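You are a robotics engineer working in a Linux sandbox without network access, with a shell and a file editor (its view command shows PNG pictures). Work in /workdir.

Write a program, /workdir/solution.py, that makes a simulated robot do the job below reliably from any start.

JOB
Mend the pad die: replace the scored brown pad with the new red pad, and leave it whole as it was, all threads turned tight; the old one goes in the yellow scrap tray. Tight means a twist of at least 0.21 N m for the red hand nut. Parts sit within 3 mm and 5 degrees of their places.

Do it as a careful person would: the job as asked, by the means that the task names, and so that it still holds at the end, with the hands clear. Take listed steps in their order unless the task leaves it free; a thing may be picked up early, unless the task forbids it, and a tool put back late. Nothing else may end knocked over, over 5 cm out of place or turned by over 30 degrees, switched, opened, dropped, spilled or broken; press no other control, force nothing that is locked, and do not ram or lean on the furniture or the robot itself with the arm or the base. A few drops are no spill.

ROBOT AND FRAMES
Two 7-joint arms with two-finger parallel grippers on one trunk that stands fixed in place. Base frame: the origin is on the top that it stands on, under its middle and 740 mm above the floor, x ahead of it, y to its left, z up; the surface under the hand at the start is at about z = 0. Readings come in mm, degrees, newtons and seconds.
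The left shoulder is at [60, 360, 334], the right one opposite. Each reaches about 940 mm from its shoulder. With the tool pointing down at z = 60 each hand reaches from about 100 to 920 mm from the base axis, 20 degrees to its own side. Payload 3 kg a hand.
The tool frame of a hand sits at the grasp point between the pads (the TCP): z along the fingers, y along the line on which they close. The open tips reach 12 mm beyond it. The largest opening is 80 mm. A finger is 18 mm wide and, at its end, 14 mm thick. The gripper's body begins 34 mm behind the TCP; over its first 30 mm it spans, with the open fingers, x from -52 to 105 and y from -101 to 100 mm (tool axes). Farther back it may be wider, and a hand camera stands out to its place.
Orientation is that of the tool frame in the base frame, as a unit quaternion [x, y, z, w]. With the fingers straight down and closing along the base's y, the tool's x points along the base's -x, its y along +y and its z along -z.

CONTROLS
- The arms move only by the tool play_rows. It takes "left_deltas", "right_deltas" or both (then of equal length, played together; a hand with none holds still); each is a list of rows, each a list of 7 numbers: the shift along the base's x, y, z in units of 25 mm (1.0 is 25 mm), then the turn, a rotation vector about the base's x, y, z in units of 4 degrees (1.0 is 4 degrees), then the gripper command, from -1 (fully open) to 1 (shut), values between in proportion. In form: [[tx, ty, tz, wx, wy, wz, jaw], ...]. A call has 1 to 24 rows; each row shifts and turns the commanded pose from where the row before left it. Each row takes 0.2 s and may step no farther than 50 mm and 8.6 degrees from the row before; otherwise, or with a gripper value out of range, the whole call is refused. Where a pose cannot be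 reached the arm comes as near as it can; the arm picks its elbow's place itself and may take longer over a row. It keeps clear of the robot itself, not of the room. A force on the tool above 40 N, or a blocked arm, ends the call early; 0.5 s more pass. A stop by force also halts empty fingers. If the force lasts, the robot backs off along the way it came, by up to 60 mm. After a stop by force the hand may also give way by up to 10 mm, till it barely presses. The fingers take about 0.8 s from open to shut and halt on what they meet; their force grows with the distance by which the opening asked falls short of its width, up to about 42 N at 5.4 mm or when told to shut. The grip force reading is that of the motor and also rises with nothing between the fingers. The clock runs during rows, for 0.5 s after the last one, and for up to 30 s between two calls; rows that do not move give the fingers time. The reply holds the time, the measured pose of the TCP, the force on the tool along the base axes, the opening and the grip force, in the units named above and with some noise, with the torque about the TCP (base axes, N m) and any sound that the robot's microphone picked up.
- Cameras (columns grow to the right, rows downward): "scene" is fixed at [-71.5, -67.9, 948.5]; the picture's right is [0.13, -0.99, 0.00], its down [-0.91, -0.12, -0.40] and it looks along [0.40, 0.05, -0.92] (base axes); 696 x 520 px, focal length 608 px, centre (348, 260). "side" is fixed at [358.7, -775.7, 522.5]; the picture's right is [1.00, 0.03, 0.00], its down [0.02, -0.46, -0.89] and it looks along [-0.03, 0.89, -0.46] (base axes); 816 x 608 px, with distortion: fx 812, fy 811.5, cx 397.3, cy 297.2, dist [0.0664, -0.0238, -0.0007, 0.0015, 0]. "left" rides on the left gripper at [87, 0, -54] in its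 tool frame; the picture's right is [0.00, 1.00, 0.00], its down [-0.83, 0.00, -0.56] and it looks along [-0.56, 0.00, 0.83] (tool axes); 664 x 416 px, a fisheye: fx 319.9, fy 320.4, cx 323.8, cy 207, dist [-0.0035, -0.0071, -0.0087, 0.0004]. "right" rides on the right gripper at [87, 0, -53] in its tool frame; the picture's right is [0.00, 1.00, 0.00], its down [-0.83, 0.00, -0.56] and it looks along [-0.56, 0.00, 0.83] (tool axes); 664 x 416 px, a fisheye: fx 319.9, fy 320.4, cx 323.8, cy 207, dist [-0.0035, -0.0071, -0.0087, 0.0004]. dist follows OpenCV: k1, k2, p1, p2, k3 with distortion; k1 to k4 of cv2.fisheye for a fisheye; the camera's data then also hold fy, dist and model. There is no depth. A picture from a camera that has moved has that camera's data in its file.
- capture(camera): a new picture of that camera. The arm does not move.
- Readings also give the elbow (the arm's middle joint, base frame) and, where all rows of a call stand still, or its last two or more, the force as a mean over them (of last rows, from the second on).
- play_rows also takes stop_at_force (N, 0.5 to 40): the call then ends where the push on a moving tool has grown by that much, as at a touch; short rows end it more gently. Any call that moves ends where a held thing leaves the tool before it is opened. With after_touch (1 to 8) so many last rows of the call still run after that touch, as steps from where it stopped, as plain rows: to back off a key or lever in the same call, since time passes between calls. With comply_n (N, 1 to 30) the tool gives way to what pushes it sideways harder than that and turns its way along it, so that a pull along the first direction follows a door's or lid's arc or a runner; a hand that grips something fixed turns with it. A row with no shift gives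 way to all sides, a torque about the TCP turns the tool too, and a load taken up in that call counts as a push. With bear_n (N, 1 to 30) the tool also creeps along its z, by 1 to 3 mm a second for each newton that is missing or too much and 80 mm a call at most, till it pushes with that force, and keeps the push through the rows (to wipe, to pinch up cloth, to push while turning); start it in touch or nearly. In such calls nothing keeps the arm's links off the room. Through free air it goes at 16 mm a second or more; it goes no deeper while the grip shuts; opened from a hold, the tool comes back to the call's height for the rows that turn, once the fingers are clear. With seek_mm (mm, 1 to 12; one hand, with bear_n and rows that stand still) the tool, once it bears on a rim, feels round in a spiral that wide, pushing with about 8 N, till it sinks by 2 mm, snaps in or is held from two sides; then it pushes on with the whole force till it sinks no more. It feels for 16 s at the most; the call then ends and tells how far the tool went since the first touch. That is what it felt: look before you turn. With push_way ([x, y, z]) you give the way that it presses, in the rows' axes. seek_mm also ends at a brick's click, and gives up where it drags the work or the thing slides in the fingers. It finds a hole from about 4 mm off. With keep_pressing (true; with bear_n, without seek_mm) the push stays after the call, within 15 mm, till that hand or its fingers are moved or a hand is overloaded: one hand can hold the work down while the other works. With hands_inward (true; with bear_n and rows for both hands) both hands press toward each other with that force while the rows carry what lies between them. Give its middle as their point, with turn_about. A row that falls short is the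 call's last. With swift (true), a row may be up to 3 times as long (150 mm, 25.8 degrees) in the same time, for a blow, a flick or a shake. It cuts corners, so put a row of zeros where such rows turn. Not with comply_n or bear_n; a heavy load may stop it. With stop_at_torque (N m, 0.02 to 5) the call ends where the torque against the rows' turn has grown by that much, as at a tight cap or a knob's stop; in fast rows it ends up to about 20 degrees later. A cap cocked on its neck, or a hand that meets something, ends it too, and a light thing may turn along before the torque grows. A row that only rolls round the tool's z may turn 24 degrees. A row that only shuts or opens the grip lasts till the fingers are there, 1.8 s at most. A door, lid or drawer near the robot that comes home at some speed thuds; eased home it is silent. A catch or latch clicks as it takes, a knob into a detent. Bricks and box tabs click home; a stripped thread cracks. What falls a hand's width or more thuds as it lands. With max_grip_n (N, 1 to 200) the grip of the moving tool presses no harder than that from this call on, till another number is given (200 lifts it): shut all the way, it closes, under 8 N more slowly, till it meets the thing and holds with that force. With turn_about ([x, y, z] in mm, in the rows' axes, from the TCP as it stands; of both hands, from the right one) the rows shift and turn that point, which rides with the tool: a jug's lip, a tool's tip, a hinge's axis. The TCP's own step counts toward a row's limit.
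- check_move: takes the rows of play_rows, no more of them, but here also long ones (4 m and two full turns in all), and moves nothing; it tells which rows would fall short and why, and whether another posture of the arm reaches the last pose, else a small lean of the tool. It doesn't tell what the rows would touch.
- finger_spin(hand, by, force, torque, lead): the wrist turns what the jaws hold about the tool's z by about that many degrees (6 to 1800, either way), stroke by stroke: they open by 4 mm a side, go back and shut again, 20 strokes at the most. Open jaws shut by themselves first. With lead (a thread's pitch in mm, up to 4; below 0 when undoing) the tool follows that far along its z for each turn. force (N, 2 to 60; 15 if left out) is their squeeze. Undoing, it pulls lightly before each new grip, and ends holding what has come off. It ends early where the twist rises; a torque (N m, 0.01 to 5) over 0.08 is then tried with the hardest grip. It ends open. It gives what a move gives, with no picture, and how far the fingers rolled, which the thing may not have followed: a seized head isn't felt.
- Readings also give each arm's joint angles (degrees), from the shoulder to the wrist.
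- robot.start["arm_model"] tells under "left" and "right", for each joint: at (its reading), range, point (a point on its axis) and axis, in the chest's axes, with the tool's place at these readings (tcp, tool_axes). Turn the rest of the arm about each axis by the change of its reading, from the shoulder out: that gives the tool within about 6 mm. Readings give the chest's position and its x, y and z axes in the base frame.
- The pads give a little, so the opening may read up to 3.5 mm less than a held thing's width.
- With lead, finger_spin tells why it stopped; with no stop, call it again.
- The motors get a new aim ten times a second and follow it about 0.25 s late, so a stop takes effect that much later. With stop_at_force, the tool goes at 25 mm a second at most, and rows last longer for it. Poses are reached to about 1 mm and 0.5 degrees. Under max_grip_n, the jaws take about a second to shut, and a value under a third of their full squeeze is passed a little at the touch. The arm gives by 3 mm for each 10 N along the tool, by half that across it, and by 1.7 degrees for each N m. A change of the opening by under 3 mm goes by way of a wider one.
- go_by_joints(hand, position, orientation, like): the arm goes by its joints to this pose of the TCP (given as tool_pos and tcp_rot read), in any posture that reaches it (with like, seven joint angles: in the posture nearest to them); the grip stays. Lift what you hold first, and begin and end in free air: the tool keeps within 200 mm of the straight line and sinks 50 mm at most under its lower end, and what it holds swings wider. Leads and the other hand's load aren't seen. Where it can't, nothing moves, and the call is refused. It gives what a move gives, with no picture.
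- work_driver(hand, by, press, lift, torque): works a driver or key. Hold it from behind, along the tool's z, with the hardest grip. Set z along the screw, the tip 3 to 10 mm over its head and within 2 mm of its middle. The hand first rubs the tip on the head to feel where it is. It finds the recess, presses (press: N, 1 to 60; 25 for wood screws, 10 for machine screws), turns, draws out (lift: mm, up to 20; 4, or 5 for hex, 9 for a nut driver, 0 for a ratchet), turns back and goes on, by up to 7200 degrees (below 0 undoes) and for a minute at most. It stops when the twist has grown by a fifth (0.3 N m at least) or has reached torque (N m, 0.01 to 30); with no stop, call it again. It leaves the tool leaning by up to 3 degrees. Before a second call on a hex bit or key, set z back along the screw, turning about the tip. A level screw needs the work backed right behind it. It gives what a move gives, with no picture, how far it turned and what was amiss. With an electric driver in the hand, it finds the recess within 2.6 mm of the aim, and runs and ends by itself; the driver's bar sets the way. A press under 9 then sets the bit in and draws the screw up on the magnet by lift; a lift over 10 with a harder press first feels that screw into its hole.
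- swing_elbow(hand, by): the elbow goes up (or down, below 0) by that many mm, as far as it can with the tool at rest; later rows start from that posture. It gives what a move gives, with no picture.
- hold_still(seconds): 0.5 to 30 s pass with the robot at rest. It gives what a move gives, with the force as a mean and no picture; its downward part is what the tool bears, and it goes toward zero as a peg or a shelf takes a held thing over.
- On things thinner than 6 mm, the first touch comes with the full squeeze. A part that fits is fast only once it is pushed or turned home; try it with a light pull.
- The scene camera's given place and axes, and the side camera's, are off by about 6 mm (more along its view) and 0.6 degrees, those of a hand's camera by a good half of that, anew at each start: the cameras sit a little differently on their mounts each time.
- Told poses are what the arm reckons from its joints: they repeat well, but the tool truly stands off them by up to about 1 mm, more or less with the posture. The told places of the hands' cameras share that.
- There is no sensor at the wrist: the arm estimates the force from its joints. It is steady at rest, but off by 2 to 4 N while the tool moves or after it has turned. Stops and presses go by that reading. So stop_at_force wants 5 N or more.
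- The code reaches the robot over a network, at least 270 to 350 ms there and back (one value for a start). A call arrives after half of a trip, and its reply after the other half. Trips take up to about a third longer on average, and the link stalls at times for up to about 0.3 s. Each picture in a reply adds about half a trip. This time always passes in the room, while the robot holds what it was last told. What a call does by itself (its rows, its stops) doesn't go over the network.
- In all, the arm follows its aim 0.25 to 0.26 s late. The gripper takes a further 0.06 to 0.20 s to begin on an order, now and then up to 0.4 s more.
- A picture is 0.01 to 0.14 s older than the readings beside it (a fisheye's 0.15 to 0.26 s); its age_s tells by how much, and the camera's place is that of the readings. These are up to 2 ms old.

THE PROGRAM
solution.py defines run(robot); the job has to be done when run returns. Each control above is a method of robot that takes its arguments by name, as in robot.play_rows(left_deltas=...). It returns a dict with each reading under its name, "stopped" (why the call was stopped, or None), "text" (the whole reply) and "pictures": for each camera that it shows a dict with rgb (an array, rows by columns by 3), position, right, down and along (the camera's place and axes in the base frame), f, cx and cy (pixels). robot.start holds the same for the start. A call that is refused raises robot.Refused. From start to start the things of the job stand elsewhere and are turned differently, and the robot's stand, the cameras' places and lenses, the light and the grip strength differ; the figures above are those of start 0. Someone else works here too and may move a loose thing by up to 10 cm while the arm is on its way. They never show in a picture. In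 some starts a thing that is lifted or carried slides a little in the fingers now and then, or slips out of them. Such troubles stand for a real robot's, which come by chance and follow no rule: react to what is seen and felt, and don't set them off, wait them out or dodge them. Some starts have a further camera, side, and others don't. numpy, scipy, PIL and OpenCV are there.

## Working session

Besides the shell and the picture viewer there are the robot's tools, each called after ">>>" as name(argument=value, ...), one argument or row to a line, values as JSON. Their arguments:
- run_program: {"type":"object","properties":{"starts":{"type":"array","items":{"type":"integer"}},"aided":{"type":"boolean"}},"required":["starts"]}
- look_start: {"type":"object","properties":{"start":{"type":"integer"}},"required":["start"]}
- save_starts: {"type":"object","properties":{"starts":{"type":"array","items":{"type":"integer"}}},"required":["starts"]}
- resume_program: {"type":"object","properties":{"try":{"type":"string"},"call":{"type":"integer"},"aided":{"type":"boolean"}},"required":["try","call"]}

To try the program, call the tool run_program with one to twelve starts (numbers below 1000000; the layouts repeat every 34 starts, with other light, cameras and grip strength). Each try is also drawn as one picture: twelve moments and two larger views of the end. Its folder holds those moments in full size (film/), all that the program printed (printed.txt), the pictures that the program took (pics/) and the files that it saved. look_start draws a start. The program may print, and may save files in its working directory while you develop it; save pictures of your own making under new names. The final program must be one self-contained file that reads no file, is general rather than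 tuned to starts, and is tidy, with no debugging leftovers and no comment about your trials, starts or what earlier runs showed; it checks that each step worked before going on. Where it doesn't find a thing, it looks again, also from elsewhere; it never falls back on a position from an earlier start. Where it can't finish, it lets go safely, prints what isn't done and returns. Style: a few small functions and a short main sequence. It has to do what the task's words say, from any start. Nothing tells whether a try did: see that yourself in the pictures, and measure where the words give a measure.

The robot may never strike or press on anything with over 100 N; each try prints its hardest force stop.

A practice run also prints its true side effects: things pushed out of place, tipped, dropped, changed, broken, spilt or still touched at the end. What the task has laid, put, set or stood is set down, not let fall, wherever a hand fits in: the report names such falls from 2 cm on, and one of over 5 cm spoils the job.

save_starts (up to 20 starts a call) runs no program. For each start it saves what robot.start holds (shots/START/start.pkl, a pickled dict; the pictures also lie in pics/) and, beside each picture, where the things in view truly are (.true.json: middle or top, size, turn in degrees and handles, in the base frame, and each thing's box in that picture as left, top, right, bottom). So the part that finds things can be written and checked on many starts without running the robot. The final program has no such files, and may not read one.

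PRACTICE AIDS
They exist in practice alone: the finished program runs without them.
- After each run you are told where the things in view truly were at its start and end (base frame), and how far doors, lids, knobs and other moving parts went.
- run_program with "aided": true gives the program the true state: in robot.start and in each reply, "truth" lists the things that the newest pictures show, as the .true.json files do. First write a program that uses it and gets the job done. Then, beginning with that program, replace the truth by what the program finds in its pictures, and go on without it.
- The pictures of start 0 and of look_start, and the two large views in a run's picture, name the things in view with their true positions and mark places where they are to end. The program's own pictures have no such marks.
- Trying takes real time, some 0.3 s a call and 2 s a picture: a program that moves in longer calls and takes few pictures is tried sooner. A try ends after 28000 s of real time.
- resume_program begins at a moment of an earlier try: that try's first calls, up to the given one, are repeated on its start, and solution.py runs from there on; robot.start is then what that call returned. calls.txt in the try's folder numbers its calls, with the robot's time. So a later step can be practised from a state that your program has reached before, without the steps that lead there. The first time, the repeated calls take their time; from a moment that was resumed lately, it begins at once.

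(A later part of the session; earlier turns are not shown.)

```bash
cd /workdir && cat src/c_vision.py
```

```text
# ---------------------------------------------------------------- pictures

LYING = (20, 20, 0, 0, 0, 30)       # how a part on a level surface can be off
ANYHOW = (10, 10, 10, 20, 20, 30)   # how a part that has fallen can be off


class View:
    """One white-balanced picture, its camera, and the shapes known to be in the way."""

    def __init__(self, picture, at=None, screens=()):
        self.at = camera_pose(picture) if at is None else at
        self.screens, self.ignored = list(screens), []
        self.focal = np.array([picture["f"], picture.get("fy", picture["f"])])
        self.middle = np.array([picture["cx"], picture["cy"]]) - 0.5
        self.fisheye = picture.get("model") == "fisheye"
        dist = list(picture.get("dist", [0] * 5))
        self.radial = [1] + (dist if self.fisheye else [dist[0], dist[1], dist[4]])
        rgb = cv2.GaussianBlur(np.asarray(picture["rgb"], np.float32), (0, 0), 0.7)
        lit = rgb[rgb.mean(2) > 0.5 * rgb.mean()]
        self.rgb = rgb / np.median(lit / lit.mean(1, keepdims=True), axis=0) / np.median(lit)
        self.hsv = cv2.cvtColor(self.rgb, cv2.COLOR_RGB2HSV)
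        self.masks = {}

    def stretch(self, radius):
        return np.polynomial.polynomial.polyval(np.minimum(radius, 1.5) ** 2, self.radial)

    def project(self, points, at=None):
        points = transform(inv(self.at if at is None else at), points)
        across = norm(points[..., :2], axis=-1, keepdims=True) + 1e-9
        angle = np.arctan2(across, points[..., 2:])
        radius = angle if self.fisheye else np.tan(np.minimum(angle, 1.4))
        return self.middle + self.focal * points[..., :2] / across * radius * self.stretch(radius)

    def rays(self, pixels):
        flat = (pixels - self.middle) / self.focal
        radius = seen = norm(flat, axis=-1, keepdims=True) + 1e-9
        for _ in range(5):
            radius = seen / self.stretch(radius)
        angle = radius if self.fisheye else np.arctan(radius)
        return np.concatenate([flat / seen * np.sin(angle), np.cos(angle)], -1) @ self.at[:3, :3].T

    def on_plane(self, pixels, z):
        rays = self.rays(pixels)
        return self.at[:3, 3] + rays * (z - self.at[2, 3]) / np.minimum(rays[..., 2:], -1e-3)

    def ignoring(self, placed):
        """The same view without the pixels of some (shape, pose) pairs."""
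        view = copy.copy(self)
        view.ignored = placed
        return view

    def covers(self, pixels):
        inside = np.all((pixels > 1) & (pixels < np.array(self.rgb.shape[1::-1]) - 2), axis=-1)
        inside &= norm((pixels - self.middle) / self.focal, axis=-1) < 1.0
        return inside & np.isinf(self.depth(self.ignored, pixels))

    def depth(self, placed, pixels):
        """The distance to the nearest of some (shape, pose) pairs at each pixel."""
        rays, depth = self.rays(pixels), np.full(pixels.shape[:-1], np.inf)
        for shape, at in placed:
            depth = np.minimum(depth, shape.depth(at, self.at[:3, 3], rays))
        return depth

    def shows(self, points, others, pixels=None):
        pixels = self.project(points) if pixels is None else pixels
        distance = norm(points - self.at[:3, 3], axis=-1)
        return self.covers(pixels) & (self.depth(self.screens + others, pixels) > distance - 2)

    def mask(self, colour):
        """One for the pixels that have this colour, also under glare, and zero elsewhere."""
        if colour not in self.masks:
            hue, saturation, value = cv2.split(self.hsv)
            low, high, least, most = colour
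            chroma = saturation * value * ((hue - low) % 360 < high - low) * (saturation <= most)
            full = (saturation > least) & (chroma > 0.06)
            glaring = full | (saturation > 0.18) & (chroma > 0.12)
            self.masks[colour] = np.maximum(full, cv2.erode(np.float32(glaring), np.ones((5, 5))))
        return self.masks[colour]

    def blobs(self, colour):
        """The pixels of each patch of a colour."""
        mask = self.mask(colour).astype(np.uint8)
        mask = cv2.morphologyEx(mask, cv2.MORPH_CLOSE, np.ones((3, 3)))
        mask = cv2.morphologyEx(mask, cv2.MORPH_OPEN, np.ones((3, 3)))
        count, labels, stats, _ = cv2.connectedComponentsWithStats(mask)
        return [np.argwhere(labels == k)[:, ::-1].astype(float)
                for k in range(1, count) if stats[k, cv2.CC_STAT_AREA] > 30]


def camera_pose(picture):
    at = np.eye(4)
    at[:3] = np.column_stack([picture[key] for key in ("right", "down", "along", "position")])
    return at


def sample(image, pixels):
    flat = pixels.reshape(1, -1, 2).astype(np.float32)
    if not flat.size:
        return np.zeros(pixels.shape[:-1] + image.shape[2:])
    values = [cv2.remap(image, flat[:, k:k + 30000], None, cv2.INTER_LINEAR)[0]
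              for k in range(0, flat.shape[1], 30000)]
    return np.concatenate(values).reshape(pixels.shape[:-1] + image.shape[2:])


def outline(view, shape, at, others):
    """The shape's points on its visible outline, their pixels and the outward normals there."""
    points = transform(at, shape.points)
    pixels = view.project(points)
    normals = (view.project(transform(at, shape.points + 0.2 * shape.tangents)) - pixels)[:, ::-1]
    normals *= (1, -1) / (norm(normals, axis=1, keepdims=True) + 1e-9)
    probes = pixels + np.array([-0.2, 0.2, -3, 3])[:, None, None] * normals
    hit = np.isfinite(view.depth([(shape, at)], probes))
    keep = np.flatnonzero((hit[0] != hit[1]) & (hit[2] == hit[0]) & (hit[3] == hit[1]))
    keep = keep[view.shows(points[keep], others, probes[2:, keep]).all(0)]
    return shape.points[keep], pixels[keep], np.where(hit[0, :, None], normals, -normals)[keep]


def match_outline(view, kind, at, others, reach):
    """Pair outline points with the nearest border of the part's colour within reach pixels."""
    points, pixels, normals = outline(view, kind.shape, at, others)
    steps = np.arange(-reach - 4, reach + 5)
    lines = pixels[:, None] + steps[:, None] * normals[:, None]
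    inside = sample(view.mask(kind.colour), lines)
    drop = (inside[:, 1:-7] + inside[:, 2:-6] + inside[:, 3:-5]
            - inside[:, 5:-3] - inside[:, 6:-2] - inside[:, 7:-1])
    drop = np.where(drop > 2, drop + 5 - 0.05 * abs(steps[4:-4]), 0)
    keep = np.flatnonzero(drop.max(1) > 0)
    window = drop.argmax(1)[keep, None] + np.arange(9)
    rgb = sample(view.rgb, lines[keep[:, None], window])
    change = np.einsum("nkc,nc->nk", np.diff(rgb - rgb.mean(2, keepdims=True), axis=1),
                       rgb[:, 7] - rgb[:, 1])
    weight = np.maximum(change, 0) ** 2 * np.hanning(10)[1:-1] + 1e-15
    offset = ((steps[window[:, 1:]] - 0.5) * weight).sum(1) / weight.sum(1)
    return points[keep], pixels[keep] + offset[:, None] * normals[keep], normals[keep]


def misfit(view, match, at, camera=None):
    points, pixels, normals = match
    return ((view.project(transform(at, points), camera) - pixels) * normals).sum(1)


def reaches(view, at, doubt):
    """Narrowing search widths, in pixels, for a part whose place is in doubt by so much."""
    pixels = doubt * view.focal[0] / norm(at[:3, 3] - view.at[:3, 3])
    return [max(3, round(pixels * share)) for share in (1, 0.5, 0.22, 0)]


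def fit(views, kind, start, others, freedom, reaches, axes=np.eye(3)):
    """Move a part from its start pose until its outline lies on the borders in the pictures.

    freedom holds the likely shifts along, and turns about, the given axes.
    """
    free = np.flatnonzero(freedom)

    def posed(values):
        change = np.zeros(6)
        change[free] = values * np.array(freedom)[free]
        return moved(start, axes @ change[:3], axes @ change[3:])

    def errors(values):
        at = posed(values)
        return np.concatenate([misfit(view, match, at) for view, match in matches] + [values])

    values = np.zeros(len(free))
    for reach in reaches:
        matches = [(view, match_outline(view, kind, posed(values), others, reach)) for view in views]
        values = least_squares(errors, values, loss="cauchy", f_scale=reach / 4, max_nfev=15).x
    return posed(values)


def overlap(view, kind, at, others):
    """From 0 to 1: how well the part, posed so, covers the patch of its colour."""
    corners = view.project(transform(at, kind.shape.points))
    low, high = corners.min(0), corners.max(0)
    rim = 0.2 * (high - low).min()
    pixels = np.stack(np.meshgrid(*np.linspace(low - rim, high + rim, 60).T), -1)
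    pixels = pixels[view.covers(pixels)]
    own, other = view.depth([(kind.shape, at)], pixels), view.depth(view.screens + others, pixels)
    expected = own < other + 1
    seen = sample(view.mask(kind.colour), pixels) > 0.5
    return (expected & seen).sum() / max((expected | seen & np.isinf(other)).sum(), 60)


def footprint(view, blob, z):
    """The middle and direction of a patch if it lies at that height, and its length."""
    spots = view.on_plane(blob, z)[:, :2].astype(np.float32)
    (x, y), (length, width), yaw = cv2.minAreaRect(spots)
    return pose(x, y, yaw=yaw + 90 * (width > length)), max(length, width)


def patches(view, kind, others, least):
    """The patches of a part's colour that have at least this share of its length, largest first."""
    found, size = [], np.ptp(kind.shape.corners[:, 0])
    for blob in view.blobs(kind.colour):
        around = blob + 3 * np.array([(1, 1), (1, -1), (-1, 1), (-1, -1)])[:, None]
        blob = blob[view.covers(around).all(0)]
        if len(blob) > 30 and least < footprint(view, blob, 10)[1] / size < 2:
            middle = blob.mean(0)
            behind = view.depth([other for other in others if other[0] is LEAFLET], middle)
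            if np.isinf(behind) or view.at[2, 3] + behind * view.rays(middle)[2] < 25:
                found.append(blob)
    return sorted(found, key=len, reverse=True)


def search(view, kind, lying, others):
    """The best (overlap, pose) in one picture for a part at a known height and tilt."""
    best = 0, None
    for blob in patches(view, kind, others, 0.65):
        place = footprint(view, blob, lying[2, 3])[0]
        steps = reaches(view, place, 5 if kind is NUT else 14)
        for yaw in (0, 202.5 if kind is NUT else 180):
            at = fit([view], kind, place @ pose(yaw=yaw) @ lying, others, LYING, steps)
            if gap((kind.shape, raised(at, 1)), others) > -12:
                best = max(best, (overlap(view, kind, at, others), at), key=first)
    return best


def search_fallen(views, kind, rough, others):
    """The best (overlap, pose) of a part that may lie anyhow, from close pictures round it."""
    sightings = []
    for view in views:
        blobs = [blob for blob in patches(view, kind, others, 0.2)
                 if norm(view.on_plane(blob, 10) - rough[:3, 3], axis=1).min() < 70]
        sightings += [(view, blob) for blob in blobs[:1]]
    if len(sightings) < 2:
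        return 0, None
    rays = [view.rays(blob.mean(0)) for view, blob in sightings]
    across = [np.eye(3) - np.outer(ray, ray) for ray in rays]
    middle = np.linalg.solve(sum(across), sum(a @ view.at[:3, 3] for a, (view, _) in zip(across, sightings)))
    view, blob = max(sightings, key=lambda sighting: len(sighting[1]))
    yaw, best = yaw_of(footprint(view, blob, middle[2])[0]), (0, None)
    steps = reaches(view, rough, 6 if kind is NUT else 18)
    for lie, turn in itertools.product(kind.lies, (0, 90, 180, 270)):
        free = pose(*middle, yaw + turn * (1.125 if kind is NUT else 1)) @ lie
        for start, freedom, bonus in (kind.shape.standing(free, 0), LYING, 0.02), (free, ANYHOW, 0):
            at = fit(views, kind, start, others, freedom, steps[:1] + steps)
            score = np.mean([overlap(view, kind, at, others) for view, _ in sightings])
            if transform(at, kind.shape.corners)[:, 2].min() > -2.5:
                best = max(best, (score + bonus, at), key=first)
    return best


def assembled(die, nut_yaws=(0, 0)):
    """(kind, pose, what may hide it) for each coloured part of the die as it is at first."""
    parts = [(KEEPER, die @ KEEPER_SEAT), (OLD_PAD, die @ PAD_SEAT)]
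    parts += [(NUT, die @ seat @ pose(yaw=yaw)) for seat, yaw in zip(NUT_SEATS, nut_yaws)]
    return [(kind, at, [(DIE_BASE, die)] + [(k.shape, a) for k, a in parts if a is not at])
            for kind, at in parts]


def search_die(view):
    """The best (overlap, pose) of the assembled die in one picture."""
    best = 0, None
    for blob in view.blobs(BLUE):
        die, length = footprint(view, blob, KEEPER_SEAT[2, 3])
        if 160 < length < 250:
            die = die @ pose(yaw=180 * (die[1, 0] > 0))
            for reach in (6, 3):
                kind, at, others = assembled(die)[0]
                die = fit([view], kind, at, others, LYING, [reach]) @ inv(KEEPER_SEAT)
            score = np.mean([overlap(view, *part) for part in assembled(die)])
            if score > best[0]:
                best = score, die
    return best


def search_leaflet(view, die):
    """(contrast, pose) of the leaflet's foot: a straight edge behind the die, white beyond."""
    best = 0, None
    grid = np.stack(np.meshgrid(np.arange(20, 400, 2.0), np.arange(-500, 500, 5.0), 0,
                                indexing="ij"), -1)[:, :, 0]
    for yaw in np.arange(-30, 30.1, 1):
        frame = pose(*die[:2, 3], yaw=yaw)
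        pixels = view.project(transform(frame, grid))
        light = np.where(view.covers(pixels), np.log(sample(view.rgb, pixels).min(2) + 0.02), np.nan)
        step = np.clip(np.nan_to_num(light[3:] - light[:-3]), -0.3, 0.4)
        along = cv2.blur(step, (84, 3), borderType=cv2.BORDER_CONSTANT)
        row, column = np.unravel_index(along.argmax(), along.shape)
        if along.max() > best[0]:
            best = along.max(), frame @ pose(*grid[row, column] + (3, 0, 0))
    return best


class TableMap:
    """Where the table has been seen to be free of things that are no part of the job."""

    CELL, CORNER = 5.0, np.array([-100, -600, 0])
    GRID = CORNER + CELL * np.stack(np.meshgrid(range(160), range(240), 0), -1)[:, :, 0]

    def __init__(self):
        self.distances = np.zeros(self.GRID.shape[:2], np.float32)

    def update(self, view, known):
        pixels, shown = view.project(self.GRID), view.shows(self.GRID, [])
        rgb = sample(cv2.GaussianBlur(view.rgb, (0, 0), 1.5), pixels) + 0.02
        contrast = cv2.morphologyEx(np.log(rgb.mean(2)), cv2.MORPH_GRADIENT, np.ones((3, 3)))
        plain = shown & (contrast < 0.2) & (rgb.min(2) > 0.75 * rgb.max(2))
        _, labels = cv2.connectedComponents(np.uint8(plain), connectivity=4)
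        bare = np.uint8(labels == np.bincount(labels[plain], minlength=1).argmax())
        explained = cv2.dilate(np.uint8(np.isfinite(view.depth(known, pixels))), np.ones((9, 9)))
        free = np.where(shown, explained | bare, self.distances > 0)
        free = cv2.morphologyEx(free, cv2.MORPH_CLOSE, np.ones((5, 5)))
        self.distances = self.CELL * cv2.distanceTransform(free, cv2.DIST_L2, 5)

    def room(self, points):
        """How near these points come to such things, seen from above."""
        return sample(self.distances, (points - self.CORNER)[:, :2] / self.CELL).min(initial=np.inf)
```

```bash
cd /workdir && cat src/d_arm.py src/e_bench.py
```

```text
# ---------------------------------------------------------------- an arm

SAFE_HEIGHT = 310       # a hand up here is over everything on the table
LOOK_HEIGHT = 60        # of a hand over its grasp when it looks at a part
LIFT = 40               # of a held part over its place


class Trouble(Exception):
    """A step did not work out."""


class Arm:
    """One arm: its readings, what it holds, and its simple moves."""

    def __init__(self, robot, side):
        self.robot, self.side, self.sign = robot, side, 1 if side == "left" else -1
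        self.shoulder = np.array(robot.start["arm_model"][side]["point"][0][:2])
        self.rest = pose(*self.shoulder + (450, 0), 500) @ FINGERS_DOWN
        self.gate = self.over((330, -110 * self.sign, SAFE_HEIGHT + 20))
        self.offset = np.zeros(3)           # from its told places to those that both arms share
        self.jaw = -1
        self.load = self.grasp = None       # the part held, and the tool's pose in its frame
        self.read(robot.start)
        self.mounting = inv(self.tool) @ camera_pose(robot.start["pictures"][side])

    def read(self, reply):
        self.tool = pose(*reply[f"{self.side}_tool_pos"] + self.offset)
        self.tool[:3, :3] = Rotation.from_quat(reply[f"{self.side}_tcp_rot"]).as_matrix()
        self.opening = reply[f"{self.side}_opening"]
        self.joints = reply[f"{self.side}_joint angles"]
        if self.load:
            self.load.at = self.tool @ inv(self.grasp)

    def view(self):
        picture = self.robot.capture(camera=self.side)["pictures"][self.side]
        hand = hand_shape(round(self.opening)), self.tool
        return View(picture, self.tool @ self.mounting, [hand])

    def wrist(self, at):
        """For a tool pose: the wrist's reach, its turn from mid-range, and the unwrapped yaw."""
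        x, y = transform(at, np.array([0, 0, -207]))[:2] - self.shoulder
        middle = np.degrees(np.arctan2(y, x)) - 45 * self.sign
        turn = wrapped(yaw_of(at) - middle)
        return np.hypot(x, y), turn, middle + turn

    def strain(self, at):
        """How ill a tool pose suits the arm: worst if the elbow swings out or the wrist lies low."""
        reach, turn, yaw = self.wrist(at)
        outward, low = self.sign * (yaw - turn) + 75, norm(at[:2, 3] - self.shoulder) - reach - 70
        return ((reach - 550) / 130) ** 4 + (turn / 80) ** 4 + max(outward, low, 0)

    def over(self, point, turn=0):
        """The tool pointing down at a point, the wrist turned so far from mid-range."""
        return pose(*point, turn - self.wrist(pose(*point) @ FINGERS_DOWN)[1]) @ FINGERS_DOWN

    def way(self, start, end, step=36, swing=8):
        """Poses that lead from one pose to another, the way round that the wrist allows.

        They arc round the shoulder: a short cut would fold the arm and swing its elbow back.
        """
        first, last = self.wrist(start)[2], self.wrist(end)[2]
        here, there = (complex(*at[:2, 3] - self.shoulder) for at in (start, end))
        start, end = moved(start, turn=(0, 0, -first)), moved(end, turn=(0, 0, -last))
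        shift, lean = difference(start, end)
        length = np.hypot(max(abs(here), abs(there)) * abs(np.log(there / here)), shift[2])
        count = int(max(length / step, (abs(last - first) + norm(lean)) / swing)) + 1
        poses = []
        for k in np.linspace(0, 1, count + 1)[1:]:
            arc = here * (there / here) ** k - here
            at = moved(start, (arc.real, arc.imag, shift[2] * k), lean * k)
            poses.append(moved(at, turn=(0, 0, first + (last - first) * k)))
        return poses

    def rows(self, corners, **pace):
        """The rows through some poses, with a short halt at each."""
        poses = [self.tool]
        for corner in corners:
            poses += self.way(poses[-1], corner, **pace) + [corner]
        return self.rows_along(poses[1:])

    def rows_along(self, poses):
        poses = [moved(at, at[:3, 3].round(1) - at[:3, 3]) for at in [self.tool] + poses]
        return [[*(shift / 25).tolist(), *(turn / 4).tolist(), self.jaw]
                for shift, turn in map(difference, poses, poses[1:])]

    def can_reach(self, *corners):
        if self.wrist(corners[-1])[0] < 280 or abs(self.wrist(corners[-1])[1]) > 150:
            return False
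        rows = [row for row in self.rows(corners, step=120, swing=60) if norm(row[:6]) > 1e-3]
        return not rows or "fall short" not in self.robot.check_move(
            **{f"{self.side}_deltas": rows})["text"]

    def play(self, rows, **options):
        """Play rows; True if one of the options ended them early."""
        for k in range(0, len(rows), 24):
            reply = self.robot.play_rows(**{f"{self.side}_deltas": rows[k:k + 24]}, **options)
            self.read(reply)
            stopped = reply["stopped"] or ""
            if self.load and ("left the tool" in stopped or self.opening < 4):
                part, self.load.at, self.load = self.load, None, None
                raise Trouble(f"the {part.name} left the fingers")
            if "out of reach" in reply["text"] or stopped and not options:
                raise Trouble(f"the {self.side} arm stopped short: {stopped or 'out of reach'}")
            if stopped:
                return True
        return False

    def go(self, *corners):
        self.play(self.rows(corners, step=24 if self.load else 44))

    def swing_to(self, at):
        """Go by the joints between poses high over the table, ending with the elbow straight up."""
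        x, y = at[:2, 3] - self.shoulder
        like = [-self.sign * np.degrees(np.arctan2(y, x)), -8, 0, 115, 0, 75,
                self.sign * self.wrist(at)[1] - 45]
        self.read(self.robot.go_by_joints(
            hand=self.side, position=at[:3, 3].tolist(), like=list(map(float, like)),
            orientation=Rotation.from_matrix(at[:3, :3]).as_quat().tolist()))
        if not near(self.tool, at, 10, 5):
            raise Trouble(f"the {self.side} arm stopped short")

    def feel_to(self, at):
        """Move slowly and stop at a touch; True if there was one."""
        return self.play(self.rows([at], step=4), stop_at_force=6)

    def set_jaws(self, opening):
        self.jaw = 1 - min(opening, 80) / 40
        self.play([[0] * 6 + [self.jaw]] * 2)

    def release(self, opening):
        """Open the fingers and draw them up."""
        self.load = None
        self.set_jaws(opening)
        self.go(raised(self.tool, LOOK_HEIGHT))

    def roll(self, angle, rise=0, **options):
        """Turn quickly about the upright tool's own axis."""
        count = int(abs(angle) / 23) + 1
        row = [0, 0, rise / count / 25, 0, 0, angle / count / 4, self.jaw]
        return self.play([[0] * 6 + [self.jaw]] + [row] * count, **options)


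# ---------------------------------------------------------------- what is where

# Places and wrist turns for the left hand, mirrored for the right: on the table, and from the die.
LOOKOUTS = [(330, -110, 0), (420, -50, -75), (300, -50, 100)]
CALIBRATION_VIEWS = [(-10, -30, 135, -100), (0, -70, 125, 0), (0, 50, 135, 0), (0, 0, 125, 100)]


class Bench:
    """The arms, and what is known of the things in front of them."""

    def __init__(self, robot):
        self.robot = robot
        self.arms = [Arm(robot, "left"), Arm(robot, "right")]
        self.keeper, self.tray = Part("keeper plate", KEEPER), Part("scrap tray", TRAY)
        self.old_pad, self.new_pad = Part("brown pad", OLD_PAD), Part("red pad", NEW_PAD)
        self.nuts = [Part("right nut", NUT), Part("left nut", NUT)]
        self.parts = [self.keeper, self.old_pad, *self.nuts, self.new_pad, self.tray]
        self.die = self.leaflet = None
        self.table = TableMap()
        self.scene_correction = np.eye(4)

    def placed(self, without=None):
        """(shape, pose) of everything whose place is known."""
        things = [(MAST_FOOT, np.eye(4)), (DIE_BASE, self.die), (LEAFLET, self.leaflet)]
        things += [(ARM_FOOT, pose(*arm.shoulder)) for arm in self.arms]
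        things += [(part.kind.shape, part.at) for part in self.parts if part is not without]
        return [(shape, at) for shape, at in things if at is not None]

    def lookalikes(self, part):
        return [(other.kind.shape, other.at) for other in self.parts if other is not part
                and other.at is not None and other.kind.colour == part.kind.colour]

    def travel(self, arm, end):
        """Take a hand up, across at the lowest height that is clear, and down to a pose."""
        if near(arm.tool, arm.rest, 10, 5):
            self.park()
            arm.swing_to(arm.gate)
        others, height = self.placed(arm.load), min(arm.tool[2, 3], end[2, 3])
        carried = [(hand_shape(round(arm.opening)), np.eye(4))]
        if arm.load:
            carried.append((arm.load.kind.shape, inv(arm.grasp)))
        for height in [*np.arange(height, SAFE_HEIGHT, 15), SAFE_HEIGHT]:
            corners = [at_height(at, max(at[2, 3], height)) for at in (arm.tool, end)]
            if all(gap((shape, at @ inside), others) > 10
                   for at in corners[:1] + arm.way(*corners, step=20) for shape, inside in carried):
                break
        arm.go(*corners, end)

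    def park(self):
        for arm in self.arms:
            if not near(arm.tool, arm.rest, 10, 5):
                if self.die is None:
                    arm.go(at_height(arm.tool, max(arm.tool[2, 3], arm.gate[2, 3])))
                else:
                    self.travel(arm, arm.gate)
                arm.swing_to(arm.rest)

    def overview(self):
        self.park()
        picture = self.robot.capture(camera="scene")["pictures"]["scene"]
        return View(picture, self.scene_correction @ camera_pose(picture))

    def all_views(self):
        """The overview, then pictures of the table from the hands, each from another place."""
        yield self.overview()
        for (x, y, turn), arm in itertools.product(LOOKOUTS, self.arms):
            self.travel(arm, arm.over((x, y * arm.sign, SAFE_HEIGHT + 20), turn * arm.sign))
            yield arm.view()

    def close_views(self, place):
        """Pictures of one place from several sides."""
        arm = min(self.arms, key=lambda arm: arm.strain(arm.over(place[:3, 3])))
        views = []
        for turn in (-120, -40, 40, 120):
            for height in (120, 170, 230):
                tool, hand = arm.over((*place[:2, 3], height), turn), hand_shape(80, 15)
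                if gap((hand, tool), self.placed()) > 0 and arm.can_reach(raised(tool, 50), tool):
                    arm.jaw = -1
                    self.travel(arm, tool)
                    views.append(arm.view())
                    break
        return views

    def seen_at(self, part, view):
        """Where a picture shows a part that has not been upset, or None."""
        kind, others, best = part.kind, self.placed(part), (0, None)
        view, lying = view.ignoring(self.lookalikes(part)), kind.shape.standing(UPRIGHT, 0)
        if part.at is not None:
            at = fit([view], kind, part.at, others, LYING, reaches(view, part.at, 9))
            best, lying = (overlap(view, kind, at, others), at), inv(pose(*at[:2, 3], 0, yaw_of(at))) @ at
        if best[0] < 0.85:
            best = max(best, search(view, kind, lying, others), key=first)
        return best[1] if best[0] > 0.7 else None

    def track(self, part, view):
        """Take a part's place from a picture if it has plainly moved; True if so."""
        at = self.seen_at(part, view)
        changed = at is not None and (part.at is None or not near(at, part.at, 10, 25))
        if changed:
            part.at = at
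        return changed

    def hunt(self, part):
        """Find a part that may lie anywhere and anyhow."""
        tried, others, lookalikes = [], self.placed(part), self.lookalikes(part)
        for view in self.all_views():
            for blob in patches(view.ignoring(lookalikes), part.kind, others, 0.3):
                rough = footprint(view, blob, 10)[0]
                if self.table.room(rough[None, :3, 3]) > 0 and not any(near(rough, at, 30, 180) for at in tried):
                    tried.append(rough)
                    views = [view.ignoring(lookalikes) for view in self.close_views(rough)]
                    score, at = search_fallen(views, part.kind, rough, others)
                    if score > 0.7:
                        return at
        raise Trouble(f"the {part.name} is nowhere to be seen")

    def survey(self):
        """Look over the table for what has moved, and hunt for what is missing."""
        view = self.overview()
        contrast, leaflet = search_leaflet(view, self.die)
        if contrast > 0.3:
            self.leaflet = leaflet
        missing = [part for part in self.parts if part.at is None]
        for part in self.parts[::-1]:
            if part not in missing and not self.on_die(part):
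                self.track(part, view)
        if not missing:
            self.table.update(view, self.placed())
        for part in missing:
            part.at = self.hunt(part)

    def on_die(self, part):
        seats = NUT_SEATS if part.kind is NUT else [PAD_SEAT, KEEPER_SEAT]
        return part.at is not None and tilt_of(part.at) < 15 and any(
            near(part.at, self.die @ seat, THREAD_LENGTH + 3, 180) for seat in seats)


def calibrate(views, die):
    """Fit the die's place and the correction of a hand camera's mounting to each other."""

    def unpack(values):
        return (moved(np.eye(4), values[:3], values[3:6]),
                die @ pose(values[6], values[7], 0, values[8]), values[9:])

    def errors(values):
        correction, *state = unpack(values)
        parts = assembled(*state)
        return np.concatenate([misfit(view, match, parts[k][1], camera @ correction)
                               for view, camera, k, match in matches] + [values / doubt])

    cameras, values = [view.at for view in views], np.zeros(11)
    doubt = np.array([5, 5, 5, 0.5, 0.5, 0.5, 10, 10, 5, 20, 20])
    for reach in (28, 18, 10, 6, 3, 3):
        correction, *state = unpack(values)
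        matches = []
        for view, camera in zip(views, cameras):
            view.at = camera @ correction
            matches += [(view, camera, k, match_outline(view, *part, reach))
                        for k, part in enumerate(assembled(*state))]
        values = least_squares(errors, values, loss="cauchy", f_scale=reach / 5, max_nfev=20).x
    left_over = abs(errors(values))
    if len(left_over) < 100 * len(views) or np.median(left_over) > 0.8:
        raise Trouble("the close pictures of the die do not agree")
    return unpack(values)


def find_die(bench):
    """Find the die, and set every camera right by it."""
    for count, view in enumerate(bench.all_views()):
        score, rough = search_die(view)
        if score > 0.55:
            break
    else:
        raise Trouble("the die is nowhere to be seen")
    bench.die, bench.leaflet = rough, search_leaflet(view, rough)[1]
    for arm in bench.arms:
        views = []
        for x, y, z, turn in CALIBRATION_VIEWS:
            bench.travel(arm, arm.over(bench.die[:3, 3] + (x, y * arm.sign, z), turn * arm.sign))
            views.append(arm.view())
        score, die = max(map(search_die, views), key=first)
        if score < 0.5:
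            raise Trouble("the die is not under the hand")
        correction, die, nut_yaws = calibrate(views, die)
        arm.mounting = arm.mounting @ correction
        if arm is bench.arms[0]:
            bench.die = die
        arm.offset = arm.offset + difference(die, bench.die)[0]
    for part, (_, at, _) in zip(bench.parts, assembled(bench.die, nut_yaws)):
        part.at = at
    correction = bench.die @ inv(rough)
    bench.leaflet = correction @ bench.leaflet
    if count == 0:
        bench.scene_correction = correction @ bench.scene_correction


def find_loose_things(bench):
    """Find the tray and the new pad, and map the table from above and from both hands."""
    views, loose = [], [bench.tray, bench.new_pad]
    for view in bench.all_views():
        views.append(view)
        loose = [part for part in loose if part.at is None and not bench.track(part, view)]
        if len(views) > 2 and not loose:
            break
    else:
        raise Trouble(f"the {loose[0].name} is nowhere to be seen")
    for view in reversed(views):
        bench.table.update(view, bench.placed())
```

```bash
cd /workdir && cat src/f_handling.py src/g_job.py
```

```text
# ---------------------------------------------------------------- planning a grasp

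MOST_LEAN = 62          # of the tool from straight down
FINGERTIPS = np.array(ring(-9, 9, -1, 1, 12))

# The tool's pose in the part's frame before and after the fingers close, and the widths then.
Hold = collections.namedtuple("Hold", "cost approach span grasp width")
Plan = collections.namedtuple("Plan", "arm hold opening goal release")

# Room round the hand, beside the fingers, and the height that unknown things are taken to have.
Clearance = collections.namedtuple("Clearance", "cost margin extras unknown_height")
CLEARANCES = [Clearance(0, 8, (20, 14), 90), Clearance(8, 2, (20, 14, 10), 62),
              Clearance(40, 0.5, (20, 14, 10, 6), 0)]


def holds(bench, part, awkward=False):
    """Ways to take a part. Awkward ones lean far, or come askew so that closing turns the part."""
    kind, found, others = part.kind, [], bench.placed(part)
    leans = (0, -15, 15, -30, 30, -45, 45) if awkward else (0,)
    skews = (0, -30, 30, -45, 45) if awkward and kind.shape is NEW_PAD.shape else (0,)
    for (grip, width), turn, shift, lean in itertools.product(
            kind.grips, range(0, 360, kind.period), kind.shifts, leans):
        tool = part.at @ pose(yaw=turn) @ grip @ pose(shift, pitch=lean) @ FINGERS_DOWN
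        slant = np.degrees(np.arcsin(np.clip(tool[2, 1], -1, 1)))
        if abs(slant) > 40 or tilt_of(tool @ FINGERS_DOWN) > MOST_LEAN:
            continue
        tool = raised(tool, max(1.5 - transform(tool, FINGERTIPS)[:, 2].min(), 0))
        level = moved(tool, turn=-slant * pose(yaw=yaw_of(tool))[:3, 0])
        for skew in skews:
            approach, askew = moved(level, turn=(0, 0, skew)), np.radians(max(abs(skew), abs(slant)))
            if not skew or gap((kind.shape, approach @ inv(tool) @ part.at), others) > 0:
                cost = (shift / 10) ** 2 + (lean / 8) ** 2 + abs(skew) + abs(slant)
                span = round(width / np.cos(askew) + 22 * np.tan(askew))
                found.append(Hold(cost, inv(part.at) @ approach, span, inv(part.at) @ tool, width))
    return found


def alike(kind, at, cost=0):
    """(cost, pose) for a goal, and for the goals turned from it that look the same."""
    return [(cost * (turn > 0), at @ pose(yaw=turn)) for turn in range(0, 360, kind.period)]


def free_spots(bench, part, lie=UPRIGHT):
    """(cost, pose) for places on the bare table where a part can wait, and be taken up again."""
    shape, (grip, width), others = part.kind.shape, part.kind.grips[0], bench.placed(part)
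    if part.kind is NUT and bench.on_die(bench.keeper):
        others += [(KEEPER.shape, at) for _, at in free_spots(bench, bench.keeper)[:1]]
    spots, wanted = [], 55 if lie is UPRIGHT else 130
    for x, y, turn in itertools.product(range(130, 521, 30), range(-300, 391, 30), range(0, part.kind.period, 45)):
        at = shape.standing(pose(x, y, yaw=yaw_of(bench.die) + turn), 0)
        room = bench.table.room(transform(at, shape.points))
        if room > 12 and all(norm((x, y) - arm.shoulder) > 225 for arm in bench.arms):
            room = min(room, gap((shape, at), others))
            cost = (norm((x, y) - part.at[:2, 3]) / 50 + max(x - bench.die[0, 3], 0) / 25
                    + (max(wanted - room, 0) / 15) ** 2 + bool(turn)
                    + min(arm.strain(arm.over((x, y, 0))) for arm in bench.arms))
            spots += [(cost, at @ pose(yaw=yaw)) for yaw in range(0, 360, part.kind.period) if room > 12]
    roomy = ((cost, shape.standing(at @ lie, 0))
             for clearance in CLEARANCES[:2] for cost, at in sorted(spots, key=first)
             if finger_opening(bench, part, at @ grip @ FINGERS_DOWN, width, clearance))
    return list(itertools.islice(roomy, 64))


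def finger_opening(bench, part, tool, span, clearance):
    """How wide to open round a part at this tool pose; None if the hand doesn't fit there."""
    if transform(tool, hand_shape(span).corners)[:, 2].min() > 0:
        for extra in clearance.extras:
            opening = min(span + extra, 80)
            hand = hand_shape(opening, clearance.margin)
            points = transform(tool, hand.points)
            if (bench.table.room(points[points[:, 2] < clearance.unknown_height]) > 0
                    and gap((hand, tool), bench.placed(part)) > 0):
                return opening
    return None


def choose(bench, part, arms, ways, goals):
    """The easiest plan for taking a part to one of the goals that is clear and in reach, or None."""
    options, openings, in_reach = [], {}, {}
    for arm, hold in itertools.product(arms, ways):
        cost = hold.cost + arm.strain(part.at @ hold.approach)
        for goal_cost, goal in goals:
            if tilt_of(goal @ hold.grasp @ FINGERS_DOWN) < MOST_LEAN:
                total = cost + goal_cost + arm.strain(goal @ hold.grasp)
                options += [(total + clearance.cost, clearance, arm, hold, goal) for clearance in CLEARANCES]

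    def opening_at(tool, span, clearance):
        key = tool.tobytes(), clearance
        if key not in openings:
            openings[key] = finger_opening(bench, part, tool, span, clearance)
        return openings[key]

    def reachable(arm, tool):
        key = arm, tool.tobytes()
        if key not in in_reach:
            in_reach[key] = arm.can_reach(raised(tool, LOOK_HEIGHT), tool)
        return in_reach[key]

    for _, clearance, arm, hold, goal in sorted(options, key=first):
        start, end = part.at @ hold.approach, goal @ hold.grasp
        opening = arm.opening if arm.load else opening_at(start, hold.span, clearance)
        release = opening and opening_at(end, hold.width, clearance)
        if release and (arm.load or reachable(arm, start)) and reachable(arm, end):
            return Plan(arm, hold, opening, goal, release)
    return None


# ---------------------------------------------------------------- picking up and setting down

def look_at(bench, part, view):
    part.at = bench.seen_at(part, view)
    if part.at is None:
        raise Trouble(f"the {part.name} is not where it was")


def reach_for(bench, part, goals, awkward=False):
    """Bring open fingers round a part, following it if it has moved; gives the plan, if there is one."""
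    arms = bench.arms
    for _ in range(5):
        plan = choose(bench, part, arms, holds(bench, part, awkward), goals())
        if not plan and arms is bench.arms:
            return None
        if not plan:
            bench.park()
            arms = bench.arms
            continue
        arm, planned = plan.arm, part.at
        arms, arm.jaw = [arm], 1 - plan.opening / 40
        bench.travel(arm, raised(planned @ plan.hold.approach, LOOK_HEIGHT))
        look_at(bench, part, arm.view())
        if near(part.at, planned, 4, 25 if part.kind is NUT else 4):
            touched = arm.feel_to(part.at @ plan.hold.approach)
            seen = bench.seen_at(part, arm.view())
            if not touched and seen is not None and near(seen, part.at, 3 if part.kind is NUT else 8, 25):
                return plan
            arm.go(raised(arm.tool, LOOK_HEIGHT))
    raise Trouble(f"the fingers did not get round the {part.name}")


def check_hold(bench, arm, view):
    """See how the held part sits in the fingers now."""
    part, view = arm.load, view.ignoring(bench.lookalikes(arm.load))
    slide = part.kind.slide if tilt_of(arm.grasp @ FINGERS_DOWN) < 10 else Kind.slide
    part.at = fit([view], part.kind, part.at, bench.placed(part), slide, (24, 12, 6, 3, 3), arm.tool[:3, :3])
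    arm.grasp = inv(part.at) @ arm.tool


def take(bench, part, plan):
    """Close the fingers that stand round a part, and lift it."""
    arm = plan.arm
    if part.kind is NUT and bench.on_die(part):
        unscrew(bench, arm, part)
    arm.set_jaws(0)
    if abs(arm.opening - plan.hold.width) > 4:
        arm.release(plan.opening)
        raise Trouble(f"the fingers did not close rightly on the {part.name}")
    arm.load, arm.grasp, low = part, plan.hold.grasp, arm.tool
    if arm.play(arm.rows([raised(low, LIFT)], step=5), stop_at_force=20):
        arm.feel_to(low)
        arm.release(plan.opening)
        raise Trouble(f"the {part.name} sticks")
    check_hold(bench, arm, arm.view())
    return arm


def make_handier(bench, part):
    """Move a part that lies awkwardly to a free spot, as nearly upright as one grasp allows."""
    for lie in part.kind.stages:
        goals = functools.partial(free_spots, bench, part, lie)
        plan = reach_for(bench, part, goals, awkward=True)
        if plan:
            arm = take(bench, part, plan)
            arm.release(lower(bench, arm, goals).release)
            part.at = None
            return bench.survey()
    raise Trouble(f"no hand has a clear way with the {part.name}")


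def pick_up(bench, part, goals):
    """Take a part so that it can go to one of the goals; gives the arm that holds it."""
    for _ in range(5):
        plan = reach_for(bench, part, goals)
        if plan:
            return take(bench, part, plan)
        make_handier(bench, part)
    raise Trouble(f"the {part.name} does not come to lie handily")


def lower(bench, arm, goals):
    """Carry the held part to one of its goals and lower it until it rests there; gives the plan."""
    part = arm.load
    for _ in range(4):
        plan = choose(bench, part, [arm], [Hold(0, arm.grasp, 0, arm.grasp, round(arm.opening))], goals())
        if not plan:
            raise Trouble(f"there is no clear way to set the {part.name} down")
        bench.travel(arm, raised(plan.goal @ arm.grasp, LIFT))
        view = arm.view()
        check_hold(bench, arm, view)
        if part is bench.old_pad and bench.track(bench.tray, view):
            continue
        arm.go(raised(plan.goal @ arm.grasp, LIFT - 8))
        arm.feel_to(raised(plan.goal @ arm.grasp, -1.5))
        if part.at[2, 3] - plan.goal[2, 3] > 6 and part.kind is not NUT:
            arm.play([[0] * 6 + [arm.jaw]] * 2, bear_n=8, seek_mm=4, push_way=[0, 0, -1])
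        if abs(part.at[2, 3] - plan.goal[2, 3]) < 6:
            part.at = plan.goal
            return plan
        arm.go(at_height(arm.tool, (plan.goal @ arm.grasp)[2, 3] + LIFT))
    raise Trouble(f"the {part.name} does not go down into its place")


def check_seated(bench, part, view):
    """See that a part on the die sits where it is taken to be."""
    view, others = view.ignoring(bench.lookalikes(part)), bench.placed(part)
    freedom = (0.1, 0.1, 4, 2, 2, 30) if part.kind is NUT else (0.3, 0.3, 4, 2, 2, 1)
    at = fit([view], part.kind, part.at, others, freedom, reaches(view, part.at, 7))
    if overlap(view, part.kind, at, others) < 0.7 or not near(at, part.at, 3, 180) or tilt_of(at) > 5:
        raise Trouble(f"the {part.name} is not in its seat")


def transfer(bench, part, goals):
    """Move a part to one of the goals, and see that it has stayed there."""
    arm = pick_up(bench, part, goals)
    arm.release(lower(bench, arm, goals).release)
    check = check_seated if bench.on_die(part) else look_at
    check(bench, part, arm.view())


# ---------------------------------------------------------------- the nuts

STROKE = 180
STROKE_RISE = PITCH * STROKE / 360
NUT_GRIP_HEIGHT, NUT_OPENING = NUT.grips[0][0][2, 3], 40


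def seat_under(bench, nut):
    return min((bench.die @ seat for seat in NUT_SEATS), key=lambda at: norm(difference(at, nut.at)[0]))


def regrip(arm, seat, height, turn):
    """Open the fingers and turn them round a nut that stands so high over its seat."""
    tool = arm.over(seat[:3, 3] + (0, 0, height + NUT_GRIP_HEIGHT), turn)
    arm.jaw = 1 - NUT_OPENING / 40
    if tilt_of(arm.tool @ FINGERS_DOWN) < 2:
        arm.roll(turn - arm.wrist(arm.tool)[1])
    if not near(arm.tool, tool, 0.8, 0.7):
        arm.go(tool)
    arm.jaw = 1


def thread_holds(arm):
    """Pull lightly at the gripped nut; if it holds, the hand is eased back."""
    before = arm.tool[2, 3]
    arm.play([[0, 0, 1.5 / 25, 0, 0, 0, 1]] * 2 + [[0] * 6 + [1]])
    held = arm.tool[2, 3] - before < 2
    if held:
        arm.play([[0, 0, -3 / 25, 0, 0, 0, 1]])
    return held


def unscrew(bench, arm, nut):
    """Turn a nut up its stud until it comes free in the fingers."""
    seat = seat_under(bench, nut)
    height = np.clip(nut.at[2, 3] - seat[2, 3], 0, THREAD_LENGTH)
    for _ in range(24):
        regrip(arm, seat, height, -STROKE / 2)
        arm.roll(STROKE, STROKE_RISE)
        height = min(height + STROKE_RISE, THREAD_LENGTH)
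        nut.at = raised(seat, height)
        if height == THREAD_LENGTH and not thread_holds(arm):
            return
    raise Trouble(f"the {nut.name} does not come off")


def screw_down(bench, arm, nut):
    """Start the held nut on its stud and run it down to just over its seat."""
    seat, height = seat_under(bench, nut), THREAD_LENGTH
    if tilt_of(arm.grasp @ FINGERS_DOWN) > 4 or norm(arm.grasp[:2, 3]) > 1.5:
        raise Trouble(f"the {nut.name} sits askew in the fingers")
    arm.go(arm.over(seat[:3, 3] + (0, 0, height + arm.grasp[2, 3]), STROKE / 2))
    for stroke in range(11):
        if stroke:
            regrip(arm, seat, height, STROKE / 2)
        arm.roll(-STROKE, -STROKE_RISE)
        height -= STROKE_RISE
        if not stroke and not thread_holds(arm):
            raise Trouble(f"the {nut.name} has not caught the thread")
        nut.at, arm.load = raised(seat, height), None


def tighten(bench, arm, nut):
    seat = seat_under(bench, nut)
    for twist in (TWISTS[0],) * 2 + (TWISTS[1],) * 2:
        regrip(arm, seat, 0, STROKE / 2)
        reply = arm.robot.finger_spin(hand=arm.side, by=360, force=25, torque=twist, lead=PITCH)
        arm.read(reply)
        if "torque asked for" in (reply["stopped"] or ""):
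            nut.at = seat
            arm.release(arm.opening)
            return check_seated(bench, nut, arm.view())
    raise Trouble(f"the {nut.name} does not get tight")


# ---------------------------------------------------------------- the job

def set_aside(bench, part):
    bench.survey()
    transfer(bench, part, lambda: free_spots(bench, part))


def in_tray(bench, part):
    corners = transform(inv(bench.tray.at) @ part.at, part.kind.shape.corners)
    return np.all(abs(corners) < (76, 51, 33))


def scrap(bench, pad):
    def goals():
        return [(0, pad.kind.shape.standing(bench.tray.at @ pose(yaw=yaw) @ lie, TRAY_FLOOR))
                for lie in pad.kind.lies[:3] for yaw in (0, 180)]

    bench.survey()
    if not in_tray(bench, pad):
        transfer(bench, pad, goals)
    if not in_tray(bench, pad):
        raise Trouble(f"the {pad.name} is not in the tray")


def install(bench, part, seat):
    bench.survey()
    transfer(bench, part, lambda: alike(part.kind, bench.die @ seat, 20 * (part.kind is KEEPER)))


def fasten(bench, nut, seat):
    def goals():
        return alike(NUT, raised(bench.die @ seat, THREAD_LENGTH))

    bench.survey()
    arm = pick_up(bench, nut, goals)
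    lower(bench, arm, goals)
    screw_down(bench, arm, nut)
    tighten(bench, arm, nut)


def free_hands(bench):
    """Set down whatever is held, on a free spot or else right below, and open the fingers."""
    for arm in bench.arms:
        if arm.load:
            try:
                lower(bench, arm, functools.partial(free_spots, bench, arm.load))
            except (Trouble, bench.robot.Refused):
                if arm.load:
                    arm.feel_to(arm.load.kind.shape.standing(arm.load.at, -1) @ arm.grasp)
                    arm.load.at = None
        if arm.jaw == 1:
            arm.release(arm.opening + 12)


def succeeds(bench, step, *things):
    for _ in range(6):
        try:
            free_hands(bench)
            step(bench, *things)
            return True
        except (Trouble, bench.robot.Refused) as trouble:
            print(f"Trouble: {trouble}.")
    return False


def run(robot):
    bench = Bench(robot)
    steps = [("find the die", find_die),
             ("find the tray and the red pad", find_loose_things),
             *[(f"take off the {nut.name}", set_aside, nut) for nut in bench.nuts],
             ("take off the keeper plate", set_aside, bench.keeper),
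             ("lay the brown pad in the tray", scrap, bench.old_pad),
             ("put in the red pad", install, bench.new_pad, PAD_SEAT),
             ("put on the keeper plate", install, bench.keeper, KEEPER_SEAT),
             *[(f"screw the {nut.name} tight", fasten, nut, seat)
               for nut, seat in zip(bench.nuts, NUT_SEATS)],
             ("see that the brown pad is still in the tray", scrap, bench.old_pad)]
    while steps and succeeds(bench, *steps[0][1:]):
        steps.pop(0)
    succeeds(bench, Bench.park)
    print("Not done: " + "; ".join(step[0] for step in steps) if steps else "The die is mended.")
```

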